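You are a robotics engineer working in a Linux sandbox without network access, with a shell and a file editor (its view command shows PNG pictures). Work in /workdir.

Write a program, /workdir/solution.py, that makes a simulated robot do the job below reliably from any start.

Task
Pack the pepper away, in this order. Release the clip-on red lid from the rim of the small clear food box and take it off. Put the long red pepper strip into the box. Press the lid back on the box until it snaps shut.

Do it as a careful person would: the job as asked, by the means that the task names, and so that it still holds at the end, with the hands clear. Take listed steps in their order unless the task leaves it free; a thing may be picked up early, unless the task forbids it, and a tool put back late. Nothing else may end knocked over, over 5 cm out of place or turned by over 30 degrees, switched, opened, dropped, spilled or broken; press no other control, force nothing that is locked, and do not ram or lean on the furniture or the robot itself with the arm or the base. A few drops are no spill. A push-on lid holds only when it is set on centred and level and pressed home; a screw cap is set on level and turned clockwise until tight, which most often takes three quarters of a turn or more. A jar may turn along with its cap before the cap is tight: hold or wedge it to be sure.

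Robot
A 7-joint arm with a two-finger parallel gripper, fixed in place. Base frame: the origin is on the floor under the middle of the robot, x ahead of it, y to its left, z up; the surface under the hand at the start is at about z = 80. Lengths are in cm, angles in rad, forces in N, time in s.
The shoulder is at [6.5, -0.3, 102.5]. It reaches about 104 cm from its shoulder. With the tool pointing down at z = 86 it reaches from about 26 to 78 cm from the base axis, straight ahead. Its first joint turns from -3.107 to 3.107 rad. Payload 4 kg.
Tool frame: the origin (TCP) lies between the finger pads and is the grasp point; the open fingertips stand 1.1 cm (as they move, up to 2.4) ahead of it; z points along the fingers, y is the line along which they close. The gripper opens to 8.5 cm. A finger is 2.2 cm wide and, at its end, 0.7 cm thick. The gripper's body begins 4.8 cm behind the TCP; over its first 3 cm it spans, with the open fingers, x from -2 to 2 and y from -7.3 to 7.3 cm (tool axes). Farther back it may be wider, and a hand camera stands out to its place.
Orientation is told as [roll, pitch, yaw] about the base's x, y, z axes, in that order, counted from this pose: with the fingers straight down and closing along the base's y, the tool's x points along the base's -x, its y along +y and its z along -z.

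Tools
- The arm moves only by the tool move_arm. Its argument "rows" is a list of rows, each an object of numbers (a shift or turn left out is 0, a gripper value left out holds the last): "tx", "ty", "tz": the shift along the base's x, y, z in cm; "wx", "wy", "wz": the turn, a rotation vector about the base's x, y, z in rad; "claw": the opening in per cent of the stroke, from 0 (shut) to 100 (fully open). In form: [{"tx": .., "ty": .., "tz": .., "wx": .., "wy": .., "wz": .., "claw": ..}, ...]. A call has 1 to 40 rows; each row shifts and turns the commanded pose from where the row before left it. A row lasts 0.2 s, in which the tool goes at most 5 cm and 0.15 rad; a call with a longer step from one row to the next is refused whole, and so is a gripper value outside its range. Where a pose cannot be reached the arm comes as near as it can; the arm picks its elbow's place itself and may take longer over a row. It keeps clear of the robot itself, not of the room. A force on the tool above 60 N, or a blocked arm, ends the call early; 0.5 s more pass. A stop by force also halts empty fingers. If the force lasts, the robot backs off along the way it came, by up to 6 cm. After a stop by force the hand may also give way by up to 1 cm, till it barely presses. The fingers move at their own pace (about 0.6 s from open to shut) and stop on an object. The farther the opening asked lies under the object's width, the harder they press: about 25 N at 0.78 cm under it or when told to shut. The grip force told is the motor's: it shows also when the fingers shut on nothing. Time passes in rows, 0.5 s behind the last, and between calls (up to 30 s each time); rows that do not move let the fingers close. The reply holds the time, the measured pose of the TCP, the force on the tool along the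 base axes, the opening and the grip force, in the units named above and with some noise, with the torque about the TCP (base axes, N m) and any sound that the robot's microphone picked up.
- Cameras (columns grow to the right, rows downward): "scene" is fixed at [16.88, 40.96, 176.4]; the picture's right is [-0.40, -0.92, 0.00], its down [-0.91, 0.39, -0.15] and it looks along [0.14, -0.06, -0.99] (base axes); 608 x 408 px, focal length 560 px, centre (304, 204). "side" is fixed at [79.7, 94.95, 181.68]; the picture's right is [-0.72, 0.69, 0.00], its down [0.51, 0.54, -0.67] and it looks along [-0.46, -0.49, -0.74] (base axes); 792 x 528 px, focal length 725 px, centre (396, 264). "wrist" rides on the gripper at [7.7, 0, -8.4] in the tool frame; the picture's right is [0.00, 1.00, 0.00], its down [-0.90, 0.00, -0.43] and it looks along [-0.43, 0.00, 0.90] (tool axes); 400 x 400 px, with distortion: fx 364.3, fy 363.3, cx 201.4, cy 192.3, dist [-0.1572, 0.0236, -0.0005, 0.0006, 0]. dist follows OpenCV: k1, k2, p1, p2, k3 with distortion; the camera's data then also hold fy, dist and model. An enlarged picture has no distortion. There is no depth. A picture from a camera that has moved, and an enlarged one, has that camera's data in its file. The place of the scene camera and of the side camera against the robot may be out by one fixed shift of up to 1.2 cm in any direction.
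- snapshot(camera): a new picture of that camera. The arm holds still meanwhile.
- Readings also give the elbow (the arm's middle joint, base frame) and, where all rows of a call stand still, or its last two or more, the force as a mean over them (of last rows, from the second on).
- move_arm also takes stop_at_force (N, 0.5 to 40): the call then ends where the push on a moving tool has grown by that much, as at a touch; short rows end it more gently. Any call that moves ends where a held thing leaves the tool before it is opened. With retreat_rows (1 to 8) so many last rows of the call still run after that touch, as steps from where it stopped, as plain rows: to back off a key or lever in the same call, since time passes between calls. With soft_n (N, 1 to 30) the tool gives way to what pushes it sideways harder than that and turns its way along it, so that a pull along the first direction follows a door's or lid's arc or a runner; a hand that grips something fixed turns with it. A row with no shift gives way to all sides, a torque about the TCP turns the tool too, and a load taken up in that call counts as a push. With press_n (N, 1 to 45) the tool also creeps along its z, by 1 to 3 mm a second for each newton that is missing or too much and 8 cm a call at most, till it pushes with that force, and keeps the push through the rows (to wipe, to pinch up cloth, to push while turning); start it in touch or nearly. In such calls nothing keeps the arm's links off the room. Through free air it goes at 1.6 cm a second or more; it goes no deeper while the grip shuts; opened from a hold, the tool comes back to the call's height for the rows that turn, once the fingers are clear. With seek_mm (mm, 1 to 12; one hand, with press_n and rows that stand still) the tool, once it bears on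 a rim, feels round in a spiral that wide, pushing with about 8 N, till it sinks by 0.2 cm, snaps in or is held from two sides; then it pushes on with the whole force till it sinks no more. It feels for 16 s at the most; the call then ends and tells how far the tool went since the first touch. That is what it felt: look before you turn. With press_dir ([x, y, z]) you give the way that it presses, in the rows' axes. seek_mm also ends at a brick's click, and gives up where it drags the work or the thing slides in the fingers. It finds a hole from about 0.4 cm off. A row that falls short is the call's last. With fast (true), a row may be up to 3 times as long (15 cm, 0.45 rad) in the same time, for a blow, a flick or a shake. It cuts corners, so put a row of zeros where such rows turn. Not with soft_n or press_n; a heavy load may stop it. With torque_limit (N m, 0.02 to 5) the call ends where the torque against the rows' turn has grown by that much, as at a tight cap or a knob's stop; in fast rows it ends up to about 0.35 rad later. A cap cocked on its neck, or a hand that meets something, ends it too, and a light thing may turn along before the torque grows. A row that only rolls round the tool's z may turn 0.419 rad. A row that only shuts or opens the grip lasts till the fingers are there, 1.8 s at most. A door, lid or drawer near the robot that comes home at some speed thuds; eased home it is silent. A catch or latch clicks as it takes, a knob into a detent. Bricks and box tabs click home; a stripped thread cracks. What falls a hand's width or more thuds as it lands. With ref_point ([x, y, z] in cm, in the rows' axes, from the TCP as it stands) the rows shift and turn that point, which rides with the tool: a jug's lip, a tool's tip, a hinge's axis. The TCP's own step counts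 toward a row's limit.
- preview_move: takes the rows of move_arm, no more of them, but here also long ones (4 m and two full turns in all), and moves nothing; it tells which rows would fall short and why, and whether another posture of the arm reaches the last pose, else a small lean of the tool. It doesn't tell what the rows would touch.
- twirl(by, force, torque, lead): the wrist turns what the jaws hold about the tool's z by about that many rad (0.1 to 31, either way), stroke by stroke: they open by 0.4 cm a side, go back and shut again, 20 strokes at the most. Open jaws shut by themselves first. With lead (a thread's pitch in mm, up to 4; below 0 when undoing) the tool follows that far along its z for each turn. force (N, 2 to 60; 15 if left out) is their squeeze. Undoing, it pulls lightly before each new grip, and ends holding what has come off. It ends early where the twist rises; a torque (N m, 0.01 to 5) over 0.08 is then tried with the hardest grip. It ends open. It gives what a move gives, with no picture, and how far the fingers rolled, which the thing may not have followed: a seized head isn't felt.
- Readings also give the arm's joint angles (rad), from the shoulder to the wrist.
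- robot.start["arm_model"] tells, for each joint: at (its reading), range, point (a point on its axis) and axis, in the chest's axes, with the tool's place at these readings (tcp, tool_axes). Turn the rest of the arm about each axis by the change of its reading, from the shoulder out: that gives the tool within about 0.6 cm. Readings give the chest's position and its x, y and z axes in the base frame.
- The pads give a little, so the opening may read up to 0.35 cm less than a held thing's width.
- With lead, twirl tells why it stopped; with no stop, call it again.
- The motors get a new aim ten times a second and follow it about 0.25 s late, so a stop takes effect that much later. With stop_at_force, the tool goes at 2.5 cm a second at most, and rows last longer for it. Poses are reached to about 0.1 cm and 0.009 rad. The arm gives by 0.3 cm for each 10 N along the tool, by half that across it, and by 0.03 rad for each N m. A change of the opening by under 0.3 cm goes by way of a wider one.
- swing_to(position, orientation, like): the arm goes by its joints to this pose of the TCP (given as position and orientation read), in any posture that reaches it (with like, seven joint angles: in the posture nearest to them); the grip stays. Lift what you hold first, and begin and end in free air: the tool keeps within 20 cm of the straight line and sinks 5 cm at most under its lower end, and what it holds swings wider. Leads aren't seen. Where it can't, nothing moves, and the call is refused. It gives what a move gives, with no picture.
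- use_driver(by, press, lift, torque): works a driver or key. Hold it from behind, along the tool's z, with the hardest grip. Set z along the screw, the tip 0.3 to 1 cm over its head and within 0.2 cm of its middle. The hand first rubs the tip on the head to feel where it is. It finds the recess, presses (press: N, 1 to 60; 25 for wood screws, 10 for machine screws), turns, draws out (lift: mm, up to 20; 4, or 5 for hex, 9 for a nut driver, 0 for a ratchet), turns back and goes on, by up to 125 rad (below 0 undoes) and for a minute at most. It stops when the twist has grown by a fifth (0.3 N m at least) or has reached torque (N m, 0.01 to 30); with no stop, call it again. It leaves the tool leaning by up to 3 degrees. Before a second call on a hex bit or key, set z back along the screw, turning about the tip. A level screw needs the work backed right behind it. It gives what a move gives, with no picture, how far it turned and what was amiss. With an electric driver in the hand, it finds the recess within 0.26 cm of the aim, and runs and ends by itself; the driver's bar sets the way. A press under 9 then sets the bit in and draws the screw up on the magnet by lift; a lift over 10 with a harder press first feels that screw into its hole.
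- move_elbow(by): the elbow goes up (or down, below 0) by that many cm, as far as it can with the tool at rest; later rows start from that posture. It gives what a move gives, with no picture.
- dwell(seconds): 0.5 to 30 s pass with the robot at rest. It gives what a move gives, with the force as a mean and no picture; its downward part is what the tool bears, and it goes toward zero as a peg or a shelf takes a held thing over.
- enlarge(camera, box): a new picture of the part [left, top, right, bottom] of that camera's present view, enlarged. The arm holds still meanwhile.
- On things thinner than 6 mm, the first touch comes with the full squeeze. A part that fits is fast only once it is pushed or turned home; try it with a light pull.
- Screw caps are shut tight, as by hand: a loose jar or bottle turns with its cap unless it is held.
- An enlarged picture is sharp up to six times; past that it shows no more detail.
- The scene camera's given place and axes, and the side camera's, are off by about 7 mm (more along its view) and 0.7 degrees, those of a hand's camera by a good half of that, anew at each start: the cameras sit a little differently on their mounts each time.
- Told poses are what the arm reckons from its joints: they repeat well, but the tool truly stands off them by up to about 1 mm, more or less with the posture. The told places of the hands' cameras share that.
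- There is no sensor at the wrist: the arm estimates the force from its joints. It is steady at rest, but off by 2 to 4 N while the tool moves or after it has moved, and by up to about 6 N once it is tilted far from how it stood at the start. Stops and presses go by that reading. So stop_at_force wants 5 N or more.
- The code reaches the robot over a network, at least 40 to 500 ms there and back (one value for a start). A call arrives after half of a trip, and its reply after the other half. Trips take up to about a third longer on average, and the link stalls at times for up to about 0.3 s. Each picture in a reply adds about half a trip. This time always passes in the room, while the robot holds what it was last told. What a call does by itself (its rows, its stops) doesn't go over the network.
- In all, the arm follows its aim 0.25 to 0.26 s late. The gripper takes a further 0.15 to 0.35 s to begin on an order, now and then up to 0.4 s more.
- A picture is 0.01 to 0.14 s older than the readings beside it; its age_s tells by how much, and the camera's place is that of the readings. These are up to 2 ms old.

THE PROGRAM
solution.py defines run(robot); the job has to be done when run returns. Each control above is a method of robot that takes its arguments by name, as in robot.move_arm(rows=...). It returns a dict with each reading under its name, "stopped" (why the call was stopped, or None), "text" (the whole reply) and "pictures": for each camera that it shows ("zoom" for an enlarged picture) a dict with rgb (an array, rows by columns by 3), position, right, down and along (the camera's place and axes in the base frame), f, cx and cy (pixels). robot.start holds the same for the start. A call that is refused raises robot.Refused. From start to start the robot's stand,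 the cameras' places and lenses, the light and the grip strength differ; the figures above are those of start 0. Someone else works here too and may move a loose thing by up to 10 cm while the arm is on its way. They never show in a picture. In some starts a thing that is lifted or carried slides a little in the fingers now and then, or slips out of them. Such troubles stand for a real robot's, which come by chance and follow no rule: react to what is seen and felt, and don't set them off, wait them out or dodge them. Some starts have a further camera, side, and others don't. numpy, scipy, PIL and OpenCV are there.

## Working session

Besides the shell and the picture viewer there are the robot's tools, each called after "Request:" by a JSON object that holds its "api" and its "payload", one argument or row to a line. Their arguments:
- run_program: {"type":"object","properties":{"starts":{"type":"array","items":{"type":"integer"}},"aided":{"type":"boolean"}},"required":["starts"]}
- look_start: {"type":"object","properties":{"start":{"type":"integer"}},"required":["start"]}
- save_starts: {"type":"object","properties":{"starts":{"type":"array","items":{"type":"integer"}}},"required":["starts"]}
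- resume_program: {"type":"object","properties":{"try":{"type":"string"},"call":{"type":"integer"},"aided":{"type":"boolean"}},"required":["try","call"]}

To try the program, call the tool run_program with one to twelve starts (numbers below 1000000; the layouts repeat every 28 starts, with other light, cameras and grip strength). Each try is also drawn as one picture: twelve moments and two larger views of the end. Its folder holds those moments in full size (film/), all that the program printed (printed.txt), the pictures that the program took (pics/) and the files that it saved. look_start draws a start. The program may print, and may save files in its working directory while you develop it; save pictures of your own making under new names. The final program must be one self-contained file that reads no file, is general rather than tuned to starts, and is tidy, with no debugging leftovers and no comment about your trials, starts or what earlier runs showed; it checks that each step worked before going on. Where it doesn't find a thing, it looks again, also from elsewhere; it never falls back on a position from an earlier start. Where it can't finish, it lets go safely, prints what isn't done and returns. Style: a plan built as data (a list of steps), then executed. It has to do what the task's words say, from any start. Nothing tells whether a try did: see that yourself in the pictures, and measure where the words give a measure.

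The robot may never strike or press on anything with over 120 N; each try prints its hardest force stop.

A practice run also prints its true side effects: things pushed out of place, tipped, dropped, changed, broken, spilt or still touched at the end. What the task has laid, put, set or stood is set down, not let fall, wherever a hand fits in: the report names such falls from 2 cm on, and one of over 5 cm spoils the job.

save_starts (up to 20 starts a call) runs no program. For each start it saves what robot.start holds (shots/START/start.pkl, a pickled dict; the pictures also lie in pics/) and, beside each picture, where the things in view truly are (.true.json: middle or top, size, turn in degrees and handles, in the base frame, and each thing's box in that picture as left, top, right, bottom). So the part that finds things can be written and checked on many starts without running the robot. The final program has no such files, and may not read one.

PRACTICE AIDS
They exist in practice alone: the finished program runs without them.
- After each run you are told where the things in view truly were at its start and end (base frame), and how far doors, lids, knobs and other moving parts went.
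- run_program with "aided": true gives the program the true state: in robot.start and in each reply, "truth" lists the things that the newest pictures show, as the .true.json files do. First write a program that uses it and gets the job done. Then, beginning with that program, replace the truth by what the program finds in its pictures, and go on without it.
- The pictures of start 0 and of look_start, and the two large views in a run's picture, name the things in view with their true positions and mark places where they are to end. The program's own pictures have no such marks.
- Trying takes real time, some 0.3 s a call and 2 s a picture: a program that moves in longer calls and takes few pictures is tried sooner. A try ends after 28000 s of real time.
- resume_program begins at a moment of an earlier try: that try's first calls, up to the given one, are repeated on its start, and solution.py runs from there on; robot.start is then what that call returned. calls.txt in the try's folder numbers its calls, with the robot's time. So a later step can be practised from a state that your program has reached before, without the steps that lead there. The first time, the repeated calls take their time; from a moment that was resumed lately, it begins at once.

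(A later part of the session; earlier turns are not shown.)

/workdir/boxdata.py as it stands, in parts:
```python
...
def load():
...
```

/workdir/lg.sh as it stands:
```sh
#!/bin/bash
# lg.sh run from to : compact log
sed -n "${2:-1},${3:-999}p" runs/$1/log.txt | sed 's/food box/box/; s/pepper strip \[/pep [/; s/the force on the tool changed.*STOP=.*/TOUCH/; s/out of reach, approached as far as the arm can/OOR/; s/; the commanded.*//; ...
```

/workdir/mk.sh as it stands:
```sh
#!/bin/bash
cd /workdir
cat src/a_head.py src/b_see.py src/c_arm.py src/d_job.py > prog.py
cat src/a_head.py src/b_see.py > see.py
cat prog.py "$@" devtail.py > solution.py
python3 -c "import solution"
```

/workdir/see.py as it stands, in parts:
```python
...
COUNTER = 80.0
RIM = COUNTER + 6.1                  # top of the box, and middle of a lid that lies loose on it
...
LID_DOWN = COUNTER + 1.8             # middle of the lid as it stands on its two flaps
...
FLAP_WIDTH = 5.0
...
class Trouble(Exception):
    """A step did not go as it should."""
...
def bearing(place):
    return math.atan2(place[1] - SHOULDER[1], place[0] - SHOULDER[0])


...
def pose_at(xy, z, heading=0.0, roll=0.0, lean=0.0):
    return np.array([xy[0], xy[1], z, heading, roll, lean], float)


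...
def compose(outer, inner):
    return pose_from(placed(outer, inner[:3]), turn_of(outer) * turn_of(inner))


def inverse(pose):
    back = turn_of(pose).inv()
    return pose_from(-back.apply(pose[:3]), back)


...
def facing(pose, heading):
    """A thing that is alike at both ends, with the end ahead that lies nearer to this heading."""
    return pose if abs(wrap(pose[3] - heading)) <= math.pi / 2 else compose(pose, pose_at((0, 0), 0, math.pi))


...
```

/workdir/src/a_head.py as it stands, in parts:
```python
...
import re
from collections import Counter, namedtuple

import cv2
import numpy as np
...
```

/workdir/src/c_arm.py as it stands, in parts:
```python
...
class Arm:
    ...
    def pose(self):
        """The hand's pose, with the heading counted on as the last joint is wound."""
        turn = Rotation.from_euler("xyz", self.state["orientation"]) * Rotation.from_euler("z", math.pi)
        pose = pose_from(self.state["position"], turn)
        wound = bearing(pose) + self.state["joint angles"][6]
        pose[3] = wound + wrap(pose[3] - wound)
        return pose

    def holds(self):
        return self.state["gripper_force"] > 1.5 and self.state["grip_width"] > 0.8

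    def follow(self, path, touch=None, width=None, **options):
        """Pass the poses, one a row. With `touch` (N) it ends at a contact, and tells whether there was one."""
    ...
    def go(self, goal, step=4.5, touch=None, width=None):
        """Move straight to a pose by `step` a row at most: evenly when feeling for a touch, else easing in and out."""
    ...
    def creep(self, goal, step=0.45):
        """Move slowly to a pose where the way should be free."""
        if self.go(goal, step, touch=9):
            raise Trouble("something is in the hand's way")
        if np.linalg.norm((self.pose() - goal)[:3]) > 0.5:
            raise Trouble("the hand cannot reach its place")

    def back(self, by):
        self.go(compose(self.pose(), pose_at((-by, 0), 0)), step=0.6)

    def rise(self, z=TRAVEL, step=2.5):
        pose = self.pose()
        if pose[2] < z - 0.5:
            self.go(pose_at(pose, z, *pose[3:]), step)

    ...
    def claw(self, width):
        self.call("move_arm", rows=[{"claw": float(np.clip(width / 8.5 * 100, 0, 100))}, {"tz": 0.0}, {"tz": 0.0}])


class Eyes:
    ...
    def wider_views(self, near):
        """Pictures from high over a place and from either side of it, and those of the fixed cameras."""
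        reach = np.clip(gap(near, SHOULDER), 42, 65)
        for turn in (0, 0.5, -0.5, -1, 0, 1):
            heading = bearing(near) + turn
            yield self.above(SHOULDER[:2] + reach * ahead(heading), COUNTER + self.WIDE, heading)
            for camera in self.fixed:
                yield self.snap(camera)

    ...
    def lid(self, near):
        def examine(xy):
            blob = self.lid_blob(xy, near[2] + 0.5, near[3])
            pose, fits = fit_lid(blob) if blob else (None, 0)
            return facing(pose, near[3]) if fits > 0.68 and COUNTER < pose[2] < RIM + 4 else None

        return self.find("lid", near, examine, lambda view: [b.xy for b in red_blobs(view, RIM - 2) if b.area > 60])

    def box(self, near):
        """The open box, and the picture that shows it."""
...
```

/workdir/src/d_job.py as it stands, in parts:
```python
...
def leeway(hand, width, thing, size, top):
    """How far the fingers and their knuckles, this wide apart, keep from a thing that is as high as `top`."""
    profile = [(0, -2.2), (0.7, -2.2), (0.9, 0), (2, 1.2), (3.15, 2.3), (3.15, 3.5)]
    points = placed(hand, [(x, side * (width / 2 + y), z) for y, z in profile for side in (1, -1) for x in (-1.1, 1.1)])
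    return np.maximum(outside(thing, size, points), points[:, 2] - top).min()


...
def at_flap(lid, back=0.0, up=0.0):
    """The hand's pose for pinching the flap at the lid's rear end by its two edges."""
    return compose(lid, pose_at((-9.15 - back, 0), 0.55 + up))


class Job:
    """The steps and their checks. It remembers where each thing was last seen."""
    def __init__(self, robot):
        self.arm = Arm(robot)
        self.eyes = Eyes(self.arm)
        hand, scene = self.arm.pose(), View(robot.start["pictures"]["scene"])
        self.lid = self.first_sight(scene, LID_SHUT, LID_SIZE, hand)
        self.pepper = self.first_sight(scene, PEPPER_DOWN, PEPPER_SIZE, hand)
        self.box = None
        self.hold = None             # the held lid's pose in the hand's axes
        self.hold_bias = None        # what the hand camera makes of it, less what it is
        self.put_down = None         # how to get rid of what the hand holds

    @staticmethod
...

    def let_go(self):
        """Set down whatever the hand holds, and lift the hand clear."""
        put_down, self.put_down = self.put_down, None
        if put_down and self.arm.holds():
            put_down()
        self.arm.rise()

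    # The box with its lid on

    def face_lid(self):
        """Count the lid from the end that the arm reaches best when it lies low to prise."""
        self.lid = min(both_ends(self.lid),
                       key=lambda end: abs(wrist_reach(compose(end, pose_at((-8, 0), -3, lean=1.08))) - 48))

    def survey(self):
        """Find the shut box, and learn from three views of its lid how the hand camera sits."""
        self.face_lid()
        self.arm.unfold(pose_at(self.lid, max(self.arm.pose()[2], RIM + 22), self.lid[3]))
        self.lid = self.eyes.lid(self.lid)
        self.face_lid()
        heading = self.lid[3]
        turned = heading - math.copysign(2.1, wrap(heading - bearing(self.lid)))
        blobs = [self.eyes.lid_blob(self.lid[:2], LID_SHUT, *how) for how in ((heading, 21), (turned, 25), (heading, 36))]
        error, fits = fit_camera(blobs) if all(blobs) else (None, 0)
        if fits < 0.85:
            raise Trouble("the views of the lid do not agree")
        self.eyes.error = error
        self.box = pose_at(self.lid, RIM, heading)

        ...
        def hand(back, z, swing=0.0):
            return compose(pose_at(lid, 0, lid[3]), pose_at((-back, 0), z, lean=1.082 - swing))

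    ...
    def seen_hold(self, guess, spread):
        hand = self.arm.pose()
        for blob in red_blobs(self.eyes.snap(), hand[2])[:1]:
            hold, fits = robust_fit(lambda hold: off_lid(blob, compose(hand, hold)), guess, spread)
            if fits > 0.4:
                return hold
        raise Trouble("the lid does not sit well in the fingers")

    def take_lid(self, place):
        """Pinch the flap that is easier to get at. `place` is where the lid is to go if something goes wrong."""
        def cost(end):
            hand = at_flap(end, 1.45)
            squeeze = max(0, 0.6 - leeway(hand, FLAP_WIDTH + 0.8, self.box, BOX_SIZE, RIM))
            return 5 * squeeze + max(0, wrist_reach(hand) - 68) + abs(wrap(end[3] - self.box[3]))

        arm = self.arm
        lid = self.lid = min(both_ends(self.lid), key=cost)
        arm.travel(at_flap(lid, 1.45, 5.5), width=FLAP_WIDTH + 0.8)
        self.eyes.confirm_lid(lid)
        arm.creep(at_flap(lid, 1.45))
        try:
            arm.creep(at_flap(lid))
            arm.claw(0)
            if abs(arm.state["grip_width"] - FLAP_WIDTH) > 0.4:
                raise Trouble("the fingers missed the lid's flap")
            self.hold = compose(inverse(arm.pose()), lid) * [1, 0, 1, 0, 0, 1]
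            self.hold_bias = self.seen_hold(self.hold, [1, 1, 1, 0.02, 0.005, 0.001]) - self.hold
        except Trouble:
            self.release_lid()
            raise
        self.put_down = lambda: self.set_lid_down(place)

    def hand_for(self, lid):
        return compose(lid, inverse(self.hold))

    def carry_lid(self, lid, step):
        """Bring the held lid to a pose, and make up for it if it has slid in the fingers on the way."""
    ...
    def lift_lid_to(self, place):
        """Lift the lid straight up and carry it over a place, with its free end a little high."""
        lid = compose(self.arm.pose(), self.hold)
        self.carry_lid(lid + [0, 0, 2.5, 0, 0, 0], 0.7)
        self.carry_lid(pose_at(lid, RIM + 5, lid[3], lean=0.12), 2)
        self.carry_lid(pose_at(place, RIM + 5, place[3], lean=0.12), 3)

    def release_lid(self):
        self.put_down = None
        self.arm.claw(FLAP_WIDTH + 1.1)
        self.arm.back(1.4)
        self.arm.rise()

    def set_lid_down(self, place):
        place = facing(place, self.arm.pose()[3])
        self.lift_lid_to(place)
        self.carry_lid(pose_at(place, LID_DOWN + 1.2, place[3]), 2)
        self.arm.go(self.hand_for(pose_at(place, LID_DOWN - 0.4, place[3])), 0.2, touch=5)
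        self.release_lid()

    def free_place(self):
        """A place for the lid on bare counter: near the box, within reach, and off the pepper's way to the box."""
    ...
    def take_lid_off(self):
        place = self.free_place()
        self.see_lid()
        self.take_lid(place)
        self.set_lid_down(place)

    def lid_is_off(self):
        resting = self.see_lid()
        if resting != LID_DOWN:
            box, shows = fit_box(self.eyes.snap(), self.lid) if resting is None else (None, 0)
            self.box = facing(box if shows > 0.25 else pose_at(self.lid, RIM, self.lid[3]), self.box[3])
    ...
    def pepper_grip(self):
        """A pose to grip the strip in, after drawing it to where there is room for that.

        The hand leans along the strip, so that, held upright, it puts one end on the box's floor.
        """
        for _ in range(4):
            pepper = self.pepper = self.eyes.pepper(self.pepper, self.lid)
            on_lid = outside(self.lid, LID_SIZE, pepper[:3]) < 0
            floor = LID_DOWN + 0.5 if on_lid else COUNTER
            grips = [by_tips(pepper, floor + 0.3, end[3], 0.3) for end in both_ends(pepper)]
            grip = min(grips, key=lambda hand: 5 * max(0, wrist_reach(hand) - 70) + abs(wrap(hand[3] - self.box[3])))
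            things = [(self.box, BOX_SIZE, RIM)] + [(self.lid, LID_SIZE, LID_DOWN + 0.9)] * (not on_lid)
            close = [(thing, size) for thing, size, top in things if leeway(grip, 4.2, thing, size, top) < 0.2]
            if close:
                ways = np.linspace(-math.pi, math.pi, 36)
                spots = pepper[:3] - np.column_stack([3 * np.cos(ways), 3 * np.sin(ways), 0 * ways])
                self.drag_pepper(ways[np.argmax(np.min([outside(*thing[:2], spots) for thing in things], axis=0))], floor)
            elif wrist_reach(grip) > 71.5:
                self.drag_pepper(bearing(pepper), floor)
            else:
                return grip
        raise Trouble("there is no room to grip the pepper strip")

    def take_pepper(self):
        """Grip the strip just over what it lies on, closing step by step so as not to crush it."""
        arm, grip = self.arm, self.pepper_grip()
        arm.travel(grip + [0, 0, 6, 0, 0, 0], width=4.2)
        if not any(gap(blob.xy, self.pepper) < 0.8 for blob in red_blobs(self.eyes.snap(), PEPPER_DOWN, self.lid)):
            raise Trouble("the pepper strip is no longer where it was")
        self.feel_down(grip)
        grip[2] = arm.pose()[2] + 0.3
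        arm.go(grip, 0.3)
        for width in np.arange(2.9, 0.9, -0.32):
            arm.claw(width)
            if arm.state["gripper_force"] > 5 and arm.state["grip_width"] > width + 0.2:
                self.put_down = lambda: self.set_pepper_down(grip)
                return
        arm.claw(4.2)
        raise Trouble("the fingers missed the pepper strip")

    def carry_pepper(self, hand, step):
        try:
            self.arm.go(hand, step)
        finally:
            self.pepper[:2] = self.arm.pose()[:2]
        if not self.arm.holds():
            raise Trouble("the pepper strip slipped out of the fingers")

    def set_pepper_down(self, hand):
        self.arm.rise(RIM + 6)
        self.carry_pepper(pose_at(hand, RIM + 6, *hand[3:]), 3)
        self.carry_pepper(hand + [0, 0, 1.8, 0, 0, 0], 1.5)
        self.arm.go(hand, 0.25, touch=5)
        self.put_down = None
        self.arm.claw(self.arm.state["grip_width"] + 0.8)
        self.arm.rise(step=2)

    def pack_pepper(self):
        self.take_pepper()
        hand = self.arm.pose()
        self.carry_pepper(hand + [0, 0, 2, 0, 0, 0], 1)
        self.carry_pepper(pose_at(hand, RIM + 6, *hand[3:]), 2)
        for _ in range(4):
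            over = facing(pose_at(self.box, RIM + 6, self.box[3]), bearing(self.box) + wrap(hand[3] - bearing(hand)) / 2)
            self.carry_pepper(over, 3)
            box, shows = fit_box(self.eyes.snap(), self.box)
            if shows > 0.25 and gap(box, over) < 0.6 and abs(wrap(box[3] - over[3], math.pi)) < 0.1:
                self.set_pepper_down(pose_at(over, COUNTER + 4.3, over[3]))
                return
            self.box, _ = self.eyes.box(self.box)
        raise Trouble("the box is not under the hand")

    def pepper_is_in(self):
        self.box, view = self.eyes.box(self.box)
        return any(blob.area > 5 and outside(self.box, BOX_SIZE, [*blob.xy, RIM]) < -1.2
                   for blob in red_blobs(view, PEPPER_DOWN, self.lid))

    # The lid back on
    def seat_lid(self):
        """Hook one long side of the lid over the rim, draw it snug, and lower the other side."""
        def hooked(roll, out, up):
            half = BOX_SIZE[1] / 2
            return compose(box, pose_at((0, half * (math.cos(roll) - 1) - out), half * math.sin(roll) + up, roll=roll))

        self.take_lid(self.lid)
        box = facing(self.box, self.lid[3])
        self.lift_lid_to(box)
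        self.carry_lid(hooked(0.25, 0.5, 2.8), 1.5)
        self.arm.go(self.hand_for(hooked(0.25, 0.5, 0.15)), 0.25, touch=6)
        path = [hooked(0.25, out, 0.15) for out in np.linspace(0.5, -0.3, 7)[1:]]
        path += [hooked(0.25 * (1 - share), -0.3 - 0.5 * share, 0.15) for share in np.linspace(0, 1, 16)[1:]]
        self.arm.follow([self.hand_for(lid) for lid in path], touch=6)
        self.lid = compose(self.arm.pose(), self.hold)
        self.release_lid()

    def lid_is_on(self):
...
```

View /workdir/runs/030_start17/film.png

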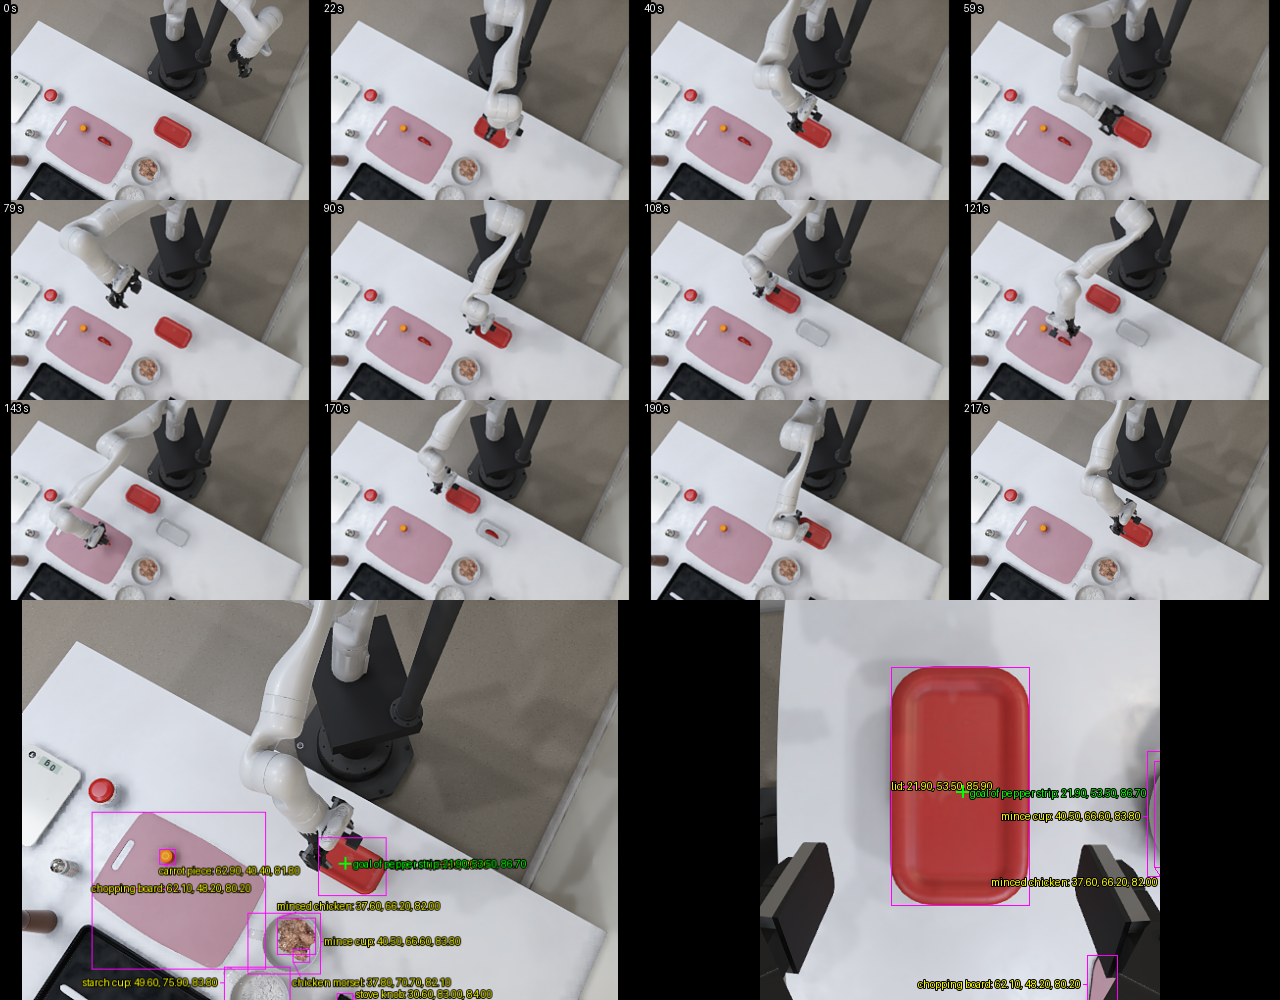

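```bash
cd /workdir && for d in runs/030_* runs/029_*; do echo -n "$d "; grep -m1 " n2[0-9] " $d/log.txt | cut -c1-140; grep -m1 -B1 " n2[0-9] " $d/log.txt >/dev/null; done; for d in runs/030_*; do sed -n 5,6p $d/calls.txt | tr '\n' ' '; echo; done
```

```text
runs/030_start16   #6 t=19 n29 p[16.04, 49.38, 99.92] o[0.0, 0.44, -2.88] F[2, 0, -2] w8.51/0.0 j[1.7, 0.4, 0.1, 1.6, 0.5, 1.1, -1.6]  
runs/030_start17   #6 t=14 n29 p[19.45, 52.88, 99.72] o[-0.0, 0.44, -2.77] F[0, 0, -1] w8.53/0.0 j[1.7, 0.5, 0.2, 1.5, 0.4, 1.0, -1.3] stops so far: 1 stoppe
runs/030_start18   #6 t=15 n29 p[12.56, 52.7, 100.0] o[-0.0, 0.44, -2.88] F[1, -1, 2] w8.5/0.1 j[1.7, 0.5, -0.0, 1.4, 0.5, 1.2, -1.6]  
runs/030_start19   #6 t=15 n29 p[41.49, 28.76, 99.96] o[0.0, 0.45, 2.62] F[3, 2, 2] w8.51/0.1 j[1.7, 0.5, 1.0, 1.7, 0.0, 1.0, -1.3]  
runs/030_start2   #6 t=15 n29 p[12.49, 53.16, 99.98] o[-0.0, 0.44, -2.89] F[0, 0, 0] w8.51/0.1 j[1.7, 0.5, -0.0, 1.4, 0.5, 1.2, -1.6]  
runs/030_start20   #6 t=17 n29 p[11.91, 53.44, 99.95] o[-0.0, 0.44, -2.89] F[2, 0, 1] w8.51/0.1 j[1.7, 0.5, -0.0, 1.4, 0.5, 1.2, -1.6]  
runs/030_start21   #6 t=16 n29 p[41.29, 28.69, 99.9] o[0.0, 0.44, 2.62] F[2, -1, -1] w8.53/0.1 j[1.6, 0.5, 1.0, 1.7, 0.0, 1.0, -1.3]  
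runs/030_start22   #6 t=14 n29 p[12.95, 53.14, 99.88] o[0.0, 0.45, -2.88] F[0, -1, 0] w8.51/0.2 j[1.7, 0.5, -0.0, 1.4, 0.5, 1.2, -1.6]  
runs/030_start23   #6 t=15 n29 p[41.15, 28.49, 99.87] o[0.0, 0.44, 2.62] F[-1, 1, 0] w8.52/0.1 j[1.6, 0.5, 1.0, 1.7, 0.1, 1.0, -1.3]  
runs/030_start24   #6 t=18 n29 p[12.6, 52.79, 99.86] o[-0.0, 0.45, -2.89] F[1, -2, -1] w8.51/0.0 j[1.7, 0.5, -0.0, 1.4, 0.5, 1.2, -1.6]  
runs/030_start25   #6 t=16 n29 p[41.26, 28.28, 99.96] o[0.0, 0.44, 2.61] F[0, -2, 2] w8.51/0.0 j[1.6, 0.5, 1.0, 1.7, 0.1, 1.0, -1.3]  
runs/030_start26   #6 t=18 n29 p[12.74, 53.15, 99.98] o[-0.01, 0.44, -2.89] F[-1, 2, 1] w8.5/0.1 j[1.7, 0.5, -0.0, 1.4, 0.5, 1.2, -1.6]  
runs/029_start14   #6 t=17 n29 p[12.69, 52.83, 99.87] o[0.01, 0.45, -2.87] F[0, 1, -2] w8.52/0.0 j[1.7, 0.5, -0.1, 1.4, 0.5, 1.2, -1.6]  
runs/029_start15   #8 t=16 n29 p[41.29, 28.38, 99.89] o[-0.0, 0.45, 2.61] F[0, 2, 1] w8.51/0.1 j[1.6, 0.5, 1.0, 1.7, 0.1, 1.0, -1.3]  
runs/029_start2   #6 t=15 n29 p[12.5, 53.13, 99.94] o[-0.01, 0.45, -2.89] F[1, 1, 0] w8.51/0.1 j[1.7, 0.5, -0.0, 1.4, 0.5, 1.2, -1.6]  
runs/029_start7   #8 t=20 n29 p[41.05, 29.17, 99.87] o[0.0, 0.45, 2.62] F[0, 0, 1] w8.52/0.0 j[1.7, 0.5, 1.0, 1.7, 0.1, 1.0, -1.3]  
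5 10.5 s snapshot 6 19.2 s move_arm 
5 6.9 s snapshot 6 14.2 s move_arm 
5 6.8 s snapshot 6 15.3 s move_arm 
5 8.3 s snapshot 6 14.9 s move_arm 
5 6.1 s snapshot 6 14.6 s move_arm 
5 8.7 s snapshot 6 17.0 s move_arm 
5 9.1 s snapshot 6 15.8 s move_arm 
5 6.1 s snapshot 6 14.4 s move_arm 
5 8.8 s snapshot 6 15.4 s move_arm 
5 8.9 s snapshot 6 18.2 s move_arm 
5 8.7 s snapshot 6 15.7 s move_arm 
5 9.3 s snapshot 6 18.3 s move_arm 
```

```bash
cd /workdir && cp -r src src_v2 && python3 - <<'EOF'
import re
p='src/d_job.py'; s=open(p).read()
s=s.replace("""        self.put_down = None         # how to get rid of what the hand holds
""","""        self.rest = None             # the hand's pose for leaving what it holds on the counter
""")
s=s.replace('''    def let_go(self):
        """Set down whatever the hand holds, and lift the hand clear."""
        put_down, self.put_down = self.put_down, None
        if put_down and self.arm.holds():
            put_down()
        self.arm.rise()
''','''    def release(self, back=1.4):
        """Open the fingers a little, and take them back and up."""
        self.rest = None
        self.arm.claw(self.arm.state["grip_width"] + 1.0)
        self.arm.back(back)
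        self.arm.rise(step=2)

    def let_go(self):
        """Set down by touch whatever the hand holds, and lift the hand clear."""
        arm, rest = self.arm, self.rest
        if rest is not None and arm.holds():
            arm.rise(RIM + 6, step=1.5)
            arm.go(pose_at(rest, RIM + 6, *rest[3:]), 3)
            arm.go(rest - [0, 0, 0.5, 0, 0, 0], 0.3, touch=5)
        if rest is not None:
            self.release()
        arm.rise()
''')
s=s.replace("math.copysign(2.1,","math.copysign(1.4,")
s=s.replace('''        arm.creep(at_flap(lid, 1.45))
        try:
            arm.creep(at_flap(lid))
            arm.claw(0)
            if abs(arm.state["grip_width"] - FLAP_WIDTH) > 0.4:
                raise Trouble("the fingers missed the lid's flap")
            self.hold = compose(inverse(arm.pose()), lid) * [1, 0, 1, 0, 0, 1]
            self.hold_bias = self.seen_hold(self.hold, [1, 1, 1, 0.02, 0.005, 0.001]) - self.hold
        except Trouble:
            self.release_lid()
            raise
        self.put_down = lambda: self.set_lid_down(place)
''','''        arm.creep(at_flap(lid, 1.45))
        try:
            arm.creep(at_flap(lid))
            arm.claw(0)
            if abs(arm.state["grip_width"] - FLAP_WIDTH) > 0.4:
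                raise Trouble("the fingers missed the lid's flap")
            self.hold = compose(inverse(arm.pose()), lid) * [1, 0, 1, 0, 0, 1]
            self.hold_bias = self.seen_hold(self.hold, [1, 1, 1, 0.02, 0.005, 0.001]) - self.hold
        except Trouble:
            self.release()
            raise
        self.rest = self.hand_for(facing(place, lid[3]))
''')
s=s.replace('''    def release_lid(self):
        self.put_down = None
        self.arm.claw(FLAP_WIDTH + 1.1)
        self.arm.back(1.4)
        self.arm.rise()

    def set_lid_down(self, place):
        place = facing(place, self.arm.pose()[3])
        self.lift_lid_to(place)
        self.carry_lid(pose_at(place, LID_DOWN + 1.2, place[3]), 2)
        self.arm.go(self.hand_for(pose_at(place, LID_DOWN - 0.4, place[3])), 0.2, touch=5)
        self.release_lid()

''','')
s=s.replace('''        self.take_lid(place)
        self.set_lid_down(place)
''','''        self.take_lid(place)
        place = self.lid = facing(place, self.lid[3])
        self.lift_lid_to(place)
        self.carry_lid(place + [0, 0, 1.2, 0, 0, 0], 2)
        self.arm.go(self.hand_for(place - [0, 0, 0.4, 0, 0, 0]), 0.2, touch=5)
        self.release()
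''')
s=s.replace("place = self.lid = facing(place, self.lid[3])","place = facing(place, self.lid[3])")
s=s.replace('''            close = [(thing, size) for thing, size, top in things if leeway(grip, 4.2, thing, size, top) < 0.2]
            if close:
''','''            if min(leeway(grip, 4.2, *thing) for thing in things) < 0.2:
''')
s=s.replace("                self.put_down = lambda: self.set_pepper_down(grip)\n","                self.rest = grip\n")
s=s.replace('''    def set_pepper_down(self, hand):
        self.arm.rise(RIM + 6)
        self.carry_pepper(pose_at(hand, RIM + 6, *hand[3:]), 3)
        self.carry_pepper(hand + [0, 0, 1.8, 0, 0, 0], 1.5)
        self.arm.go(hand, 0.25, touch=5)
        self.put_down = None
        self.arm.claw(self.arm.state["grip_width"] + 0.8)
        self.arm.rise(step=2)

''','')
s=s.replace('''                self.set_pepper_down(pose_at(over, COUNTER + 4.3, over[3]))
                return
            self.box, _ = self.eyes.box(self.box)
        raise Trouble("the box is not under the hand")
''','''                break
            self.box, _ = self.eyes.box(self.box)
        else:
            raise Trouble("the box is not under the hand")
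        self.carry_pepper(pose_at(over, RIM, over[3]), 1.5)
        self.arm.go(pose_at(over, COUNTER + 4.3, over[3]), 0.25, touch=5)
        self.release(back=0)
''')
s=s.replace('''        self.arm.go(self.hand_for(hooked(0.25, 0.5, 0.15)), 0.25, touch=6)
        path = [hooked(0.25, out, 0.15) for out in np.linspace(0.5, -0.3, 7)[1:]]
        path += [hooked(0.25 * (1 - share), -0.3 - 0.5 * share, 0.15) for share in np.linspace(0, 1, 16)[1:]]
        self.arm.follow([self.hand_for(lid) for lid in path], touch=6)
        self.lid = compose(self.arm.pose(), self.hold)
        self.release_lid()
''','''        path = [hooked(0.25, 0.5, up) for up in np.linspace(2.8, 0.15, 12)[1:]]
        path += [hooked(0.25, out, 0.15) for out in np.linspace(0.5, -0.3, 7)[1:]]
        path += [hooked(0.25 * (1 - share), -0.3 - 0.5 * share, 0.15) for share in np.linspace(0, 1, 16)[1:]]
        if self.arm.follow([self.hand_for(lid) for lid in path], touch=7):
            raise Trouble("the lid catches on its way onto the rim")
        if not self.arm.go(self.hand_for(hooked(0, -0.8, -0.8)), 0.1, touch=5):
            raise Trouble("the box is not under the lid")
        self.lid = compose(self.arm.pose(), self.hold)
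        self.release()
''')
open(p,'w').write(s)
p='src/c_arm.py'; s=open(p).read()
s=s.replace('''    def back(self, by):
        self.go(compose(self.pose(), pose_at((-by, 0), 0)), step=0.6)

''','')
s=s.replace("            heading = bearing(near) + turn\n","            heading = np.clip(bearing(near) + turn, -math.pi / 2, math.pi / 2)\n")
open(p,'w').write(s)
p='src/d_job.py'; s=open(p).read()
s=s.replace('''        self.arm.back(back)
        self.arm.rise(step=2)
''','''        if back:
            self.arm.go(compose(self.arm.pose(), pose_at((-back, 0), 0)), 0.6)
        self.arm.rise(step=2)
''')
open(p,'w').write(s)
EOF
grep -n "put_down\|release_lid\|set_lid_down\|set_pepper_down" src/*.py; ./mk.sh; grep -h "seen_hold" runs/02[89]*/log.txt runs/030*/log.txt | python3 -c "
import sys,re,numpy as np
a=np.array([eval(l.split('seen_hold')[1]) for l in sys.stdin]); print(len(a)); print(np.percentile(a,[0,1,10,50,90,99,100],axis=0))"
```

```text
170
[[ 9.05   -0.11   -2.77   -0.02   -0.01   -0.21  ]
 [ 9.0569 -0.11   -2.74   -0.02   -0.01   -0.21  ]
 [ 9.11   -0.04   -1.61   -0.01   -0.01   -0.071 ]
 [ 9.19    0.03   -0.46    0.     -0.      0.    ]
 [ 9.29    0.08   -0.329   0.01    0.      0.01  ]
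 [ 9.3631  0.11   -0.2169  0.01    0.      0.02  ]
 [ 9.42    0.11   -0.19    0.01    0.      0.02  ]]
```

```bash
cd /workdir && for d in runs/029* runs/030*; do n=$(grep "seen_hold" $d/log.txt | python3 -c "
import sys,numpy as np
a=[eval(l.split('seen_hold')[1]) for l in sys.stdin]; print(' '.join('%.2f'%x[5] for x in a))"); echo "$d $n"; done; ./lg.sh 030_start25 95 135 200
```

```text
runs/029_start14 -0.00 -0.00 -0.00 -0.13 -0.13 -0.13 -0.01 -0.08 -0.08 -0.13 -0.13 -0.20 -0.20 -0.20
runs/029_start15 0.00 0.01 0.01 0.01 -0.04 -0.04 -0.00 0.01 -0.00 0.01 0.00
runs/029_start2 -0.00 0.01 0.02 0.01 0.02
runs/029_start7 -0.00 -0.00 -0.00 -0.08 -0.09 -0.08 0.01 -0.05 -0.05 -0.06 -0.06 -0.05
runs/030_start16 0.00 0.01 0.02 0.01 0.01 0.00 0.02 0.01 0.01 0.01
runs/030_start17 -0.00 0.00 0.00 0.00 0.00 0.00 0.00 0.00 0.00 -0.00
runs/030_start18 -0.01 0.00 0.00 0.00 0.00 0.01 0.01 0.00 0.01 0.01
runs/030_start19 0.00 0.01 0.01 0.01 0.00 -0.00 0.00 0.00 -0.00 0.01
runs/030_start2 0.00 0.00 0.01 -0.00 0.00 -0.00 -0.00 -0.00 0.00 0.00
runs/030_start20 0.00 0.00 0.00 0.00 0.00 -0.01 -0.01 -0.00 -0.00 -0.00
runs/030_start21 -0.00 0.01 0.01 0.00 0.00 0.00 0.01 0.00 0.01 0.01
runs/030_start22 -0.00 0.00 -0.00 0.00 0.00 -0.00 -0.00 0.00 -0.07 -0.08 -0.07
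runs/030_start23 -0.00 0.00 0.00 -0.03 -0.04 -0.03 -0.00 -0.07 -0.07 -0.07 -0.21 -0.21 -0.21
runs/030_start24 0.00 0.00 -0.00 0.01 0.00 0.00 0.01 0.01 0.00 0.01
runs/030_start25 0.00 0.01 0.01 0.01 0.01 0.00 0.01 0.00 0.00 0.00 0.01 0.01 0.01
runs/030_start26 -0.00 -0.00 -0.01 -0.04 -0.04 -0.04 0.00 0.00 0.00 0.00 0.01
  #69 t=146 n3 p[44.15,27.48,92.12] o[0.0,-0.0,-1.57] F[0,1,2] w2.27/15.7 j[0.6,0.5,-0.0,1.6,0.0,1.0,0.9]  
  #70 t=148 n8 p[44.08,27.51,86.08] o[0.0,-0.0,-1.56] F[0,-2,1] w2.27/15.7 j[0.6,0.6,-0.1,1.7,0.0,0.9,0.9]  
  #71 t=151 n8 p[44.07,27.54,84.32] o[-0.01,-0.0,-1.57] F[-2,0,0] w2.27/14.9 j[0.6,0.6,-0.1,1.7,0.0,0.8,0.9]  
  #72 t=153 n3 p[44.08,27.55,84.36] o[-0.0,-0.0,-1.57] F[-2,1,0] w3.08/0.0 j[0.6,0.6,-0.1,1.7,0.0,0.8,0.9]  
  #73 t=155 n9 p[44.07,27.57,93.6] o[-0.0,-0.0,-1.57] F[-1,0,1] w3.08/0.0 j[0.6,0.5,-0.0,1.6,0.0,1.1,0.9]  
  #74 t=158 n7 p[44.05,24.24,100.16] o[0.0,0.44,-1.57] F[-2,0,0] w3.08/0.1 j[0.1,0.3,-0.2,1.8,-0.4,1.0,1.5]  
  #75 wrist box [44.1,27.5,83.0] y-90.0 t0 | pep [44.0,27.2,81.2] y-88.0 t14 | lid [39.4,5.0,81.8] y-90.0 t0
    > fit_box [44.08,27.53,86.1,1.57,0.0,0.0] 0.55
    > pepper_is_in True
  #76 t=162 n10 p[39.4,1.77,96.22] o[0.0,0.44,-1.57] F[0,-1,1] w3.08/0.0 j[-0.4,0.2,-0.0,2.0,-0.5,1.1,2.1]  
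  #77 wrist box [44.1,27.5,83.0] y-90.0 t0 | pep [44.0,27.2,81.2] y-88.0 t14 | lid [39.4,5.0,81.8] y-90.0 t0
    > fit_lid [39.41,5.06,81.81,1.57,-0.01,0.0] 0.98
    > lid_is_on False
    == set the lid on the box
  #78 t=164 n7 p[39.39,-5.58,93.69] o[0.0,0.0,-1.57] F[0,0,1] w5.77/0.1 j[-0.2,0.2,0.0,2.0,-0.0,0.9,1.8]  
  #79 t=166 n4 p[39.4,-5.48,87.76] o[-0.01,-0.0,-1.57] F[0,1,0] w5.77/0.1 j[-0.2,0.3,0.0,2.1,0.0,0.7,1.7]  
  #80 wrist box [44.1,27.5,83.0] y-90.0 t0 | pep [44.0,27.2,81.2] y-88.0 t14 | lid [39.4,5.0,81.8] y-90.0 t0
  #81 t=170 n13 p[39.41,-5.48,82.32] o[0.0,0.0,-1.57] F[0,0,0] w5.77/0.0 j[-0.2,0.4,0.0,2.2,-0.0,0.5,1.8]  
  #82 t=172 n4 p[39.38,-4.14,82.3] o[0.0,0.0,-1.57] F[-2,-1,0] w5.77/0.0 j[-0.1,0.4,0.0,2.2,-0.0,0.5,1.7]  
  #83 t=174 n3 p[39.42,-4.09,82.33] o[0.0,-0.0,-1.57] F[-1,-1,0] w5.01/35.8 j[-0.1,0.4,0.0,2.2,-0.0,0.5,1.7]  
  #84 wrist box [44.1,27.5,83.0] y-90.0 t0 | pep [44.0,27.2,81.2] y-88.0 t14 | lid [39.4,5.0,81.8] y-90.0 t0
    > seen_hold [9.2,0.04,-0.34,-0.0,-0.01,0.0]
  #85 t=177 n7 p[39.36,-4.08,84.87] o[0.0,-0.0,-1.57] F[1,0,-1] w5.01/35.4 j[-0.1,0.4,0.0,2.2,-0.0,0.6,1.7]  
  #86 wrist box [44.1,27.5,83.0] y-90.0 t0 | pep [44.0,27.2,81.2] y-88.0 t14 | lid [39.4,5.0,84.4] y-90.0 t0
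    > seen_hold [9.16,0.01,-0.3,-0.0,-0.01,0.01]
  #87 t=180 n6 p[39.45,-4.09,90.57] o[0.01,0.12,-1.57] F[-1,0,-1] w0.0/29.2 j[-0.3,0.3,-0.0,2.1,-0.1,0.8,1.9] stopped in row 6: the held thing left the tool
Trying to set the lid on the box: stopped in row 6: the held thing left the tool
  #88 t=181 n3 p[39.43,-4.08,93.59] o[0.01,0.12,-1.57] F[0,-1,0] w0.0/28.3 j[-0.3,0.2,-0.0,2.0,-0.1,0.9,1.9]  
    > surveyed True
    > unclipped True
  #89 t=183 n6 p[39.4,1.78,98.85] o[0.0,0.44,-1.57] F[1,0,1] w0.0/29.2 j[-0.4,0.2,-0.1,1.9,-0.4,1.2,2.1]  
  #90 wrist box [44.1,27.5,83.0] y-90.0 t0 | pep [44.0,27.2,81.2] y-88.0 t14 | lid [39.3,4.8,81.8] y-89.0 t0
    > fit_lid [39.32,4.92,81.73,1.59,-0.0,-0.0] 0.99
    > lid_is_off True
  #91 t=186 n10 p[43.99,24.27,100.1] o[0.0,0.44,-1.57] F[0,1,0] w0.0/28.2 j[0.1,0.3,-0.3,1.8,-0.4,1.0,1.5]  
  #92 wrist box [44.1,27.5,83.0] y-90.0 t0 | pep [44.0,27.2,81.2] y-88.0 t14 | lid [39.3,4.8,81.8] y-89.0 t0
    > fit_box [44.08,27.54,86.1,1.57,0.0,0.0] 0.58
    > pepper_is_in True
  #93 t=191 n10 p[39.36,1.67,96.31] o[-0.01,0.45,-1.55] F[0,1,1] w0.0/28.8 j[-0.4,0.3,-0.1,2.0,-0.4,1.1,2.1]  
  #94 wrist box [44.1,27.5,83.0] y-90.0 t0 | pep [44.0,27.2,81.2] y-88.0 t14 | lid [39.3,4.8,81.8] y-89.0 t0
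    > fit_lid [39.31,4.9,81.81,1.59,-0.0,0.0] 0.99
```

```bash
cd /workdir && python3 - <<'EOF'
p='src/d_job.py'; s=open(p).read()
a=s.index('    def let_go(self):'); b=s.index('    # The box with its lid on')
s=s[:a]+'''    def let_go(self):
        """Set down by touch whatever the hand holds, in its resting place if that can be done, and lift the hand."""
        arm = self.arm
        if self.rest is not None:
            hand = self.hand_for(self.rest)
            with suppress(Trouble):
                if arm.holds():
                    arm.rise(RIM + 6, step=1.5)
                    for over in (arm.pose(), hand):
                        arm.go(pose_at(over, RIM + 6, *hand[3:]), 3)
            with suppress(Trouble):
                if arm.holds():
                    arm.go(pose_at(arm.pose(), hand[2] - 0.5, *arm.pose()[3:]), 0.3, touch=5)
            self.release()
        arm.rise()

'''+s[b:]
s=s.replace('''        self.hold = None             # the held lid's pose in the hand's axes
''','''        self.hold = None             # the held thing's pose in the hand's axes
''')
s=s.replace("# the hand's pose for leaving what it holds on the counter","# where the held thing can be left")
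s=s.replace("        self.rest = self.hand_for(facing(place, lid[3]))\n","        self.rest = facing(place, lid[3])\n")
s=s.replace("                self.rest = grip\n","                self.hold, self.rest = np.zeros(6), grip\n")
s=s.replace('''    def hand_for(self, lid):
        return compose(lid, inverse(self.hold))

''','')
s=s.replace('''    def release(self, back=1.4):''','''    def hand_for(self, held):
        return compose(held, inverse(self.hold))

    def release(self, back=1.4):''')
open(p,'w').write(s)
p='src/a_head.py'; s=open(p).read()
s=s.replace("from collections import Counter, namedtuple\n","from collections import Counter, namedtuple\nfrom contextlib import suppress\n")
open(p,'w').write(s)
EOF
cat > mkfault.py <<'EOF'
"""mkfault.py '{start: "scenario code"}' -> fault.py (dev only)"""
import sys,pickle,numpy as np
table=eval(sys.argv[1])
keys={}
for k,v in table.items():
    st=pickle.load(open(f'shots/{k}/start.pkl','rb'))
    keys[tuple(np.round(st['pictures']['scene']['position'],1).tolist())]=v
assert len(keys)==len(table)
open('fault.py','w').write('\n\n_TABLE=%r\n'%keys+'''
_F={}
_init0=Job.__init__
def _init(self,robot):
    _F.update(_TABLE.get(tuple(np.round(robot.start['pictures']['scene']['position'],1).tolist()),{}))
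    print('FAULT',_F); _init0(self,robot)
Job.__init__=_init
def _before(name,key,fn):
    f0=getattr(Job,name)
    def g(self):
        if key in _F: fn(self,_F.pop(key))
        return f0(self)
    g.__name__=name
    setattr(Job,name,g)
    global PLAN
    PLAN=[s._replace(act=g) if s.act is f0 else s for s in PLAN]
def _shift(p,d): return compose(p,pose_at(d[:2],0,d[2]))
def _box(self,d): self.box=_shift(self.box,d)
def _putpep(self,d):
    ref=self.box if d[0]=='box' else self.lid
    self.take_pepper(); hand=self.arm.pose()
    self.carry_pepper(pose_at(hand,RIM+7,*hand[3:]),2)
    t=_shift(ref,d[1:]); t=facing(pose_at(t,RIM+7,t[3]),bearing(t)); t[5]=0.3
    self.carry_pepper(t,3)
    self.arm.go(pose_at(t,82.3,*t[3:]),0.4,touch=5)
    self.arm.claw(self.arm.state['grip_width']+0.5); self.rest=None; self.arm.rise(step=2)
    self.box,_=self.eyes.box(self.box)
def _putlid(self,d):
    self.take_lid(self.lid)
    t=_shift(facing(self.box,self.lid[3]),d); self.lift_lid_to(t)
    self.arm.go(self.hand_for(pose_at(t,d[3],t[3])),0.4,touch=5); self.lid=compose(self.arm.pose(),self.hold); self.release()
    raise Trouble('injected')
_before('seat_lid','seatbox',_box)
_before('pack_pepper','packbox',_box)
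_before('pack_pepper','putpep',_putpep)
_before('seat_lid','putlid',_putlid)
''')
EOF
python3 mkfault.py '{0:{"seatbox":(1.0,0,0)},1:{"seatbox":(-1.0,0,0)},2:{"seatbox":(0,1.2,0)},3:{"seatbox":(0,-1.2,0)},4:{"seatbox":(0,0,0.15)},5:{"seatbox":(3,3,0.3)},6:{"seatbox":(-5,-4,-0.3)},7:{"seatbox":(0,9,0.2)},8:{"seatbox":(0.45,0,0)},9:{"seatbox":(-0.45,0,0.03)},10:{"packbox":(7,-6,0.3)},11:{}}' && ./mk.sh fault.py
```

```text
(no output)
```

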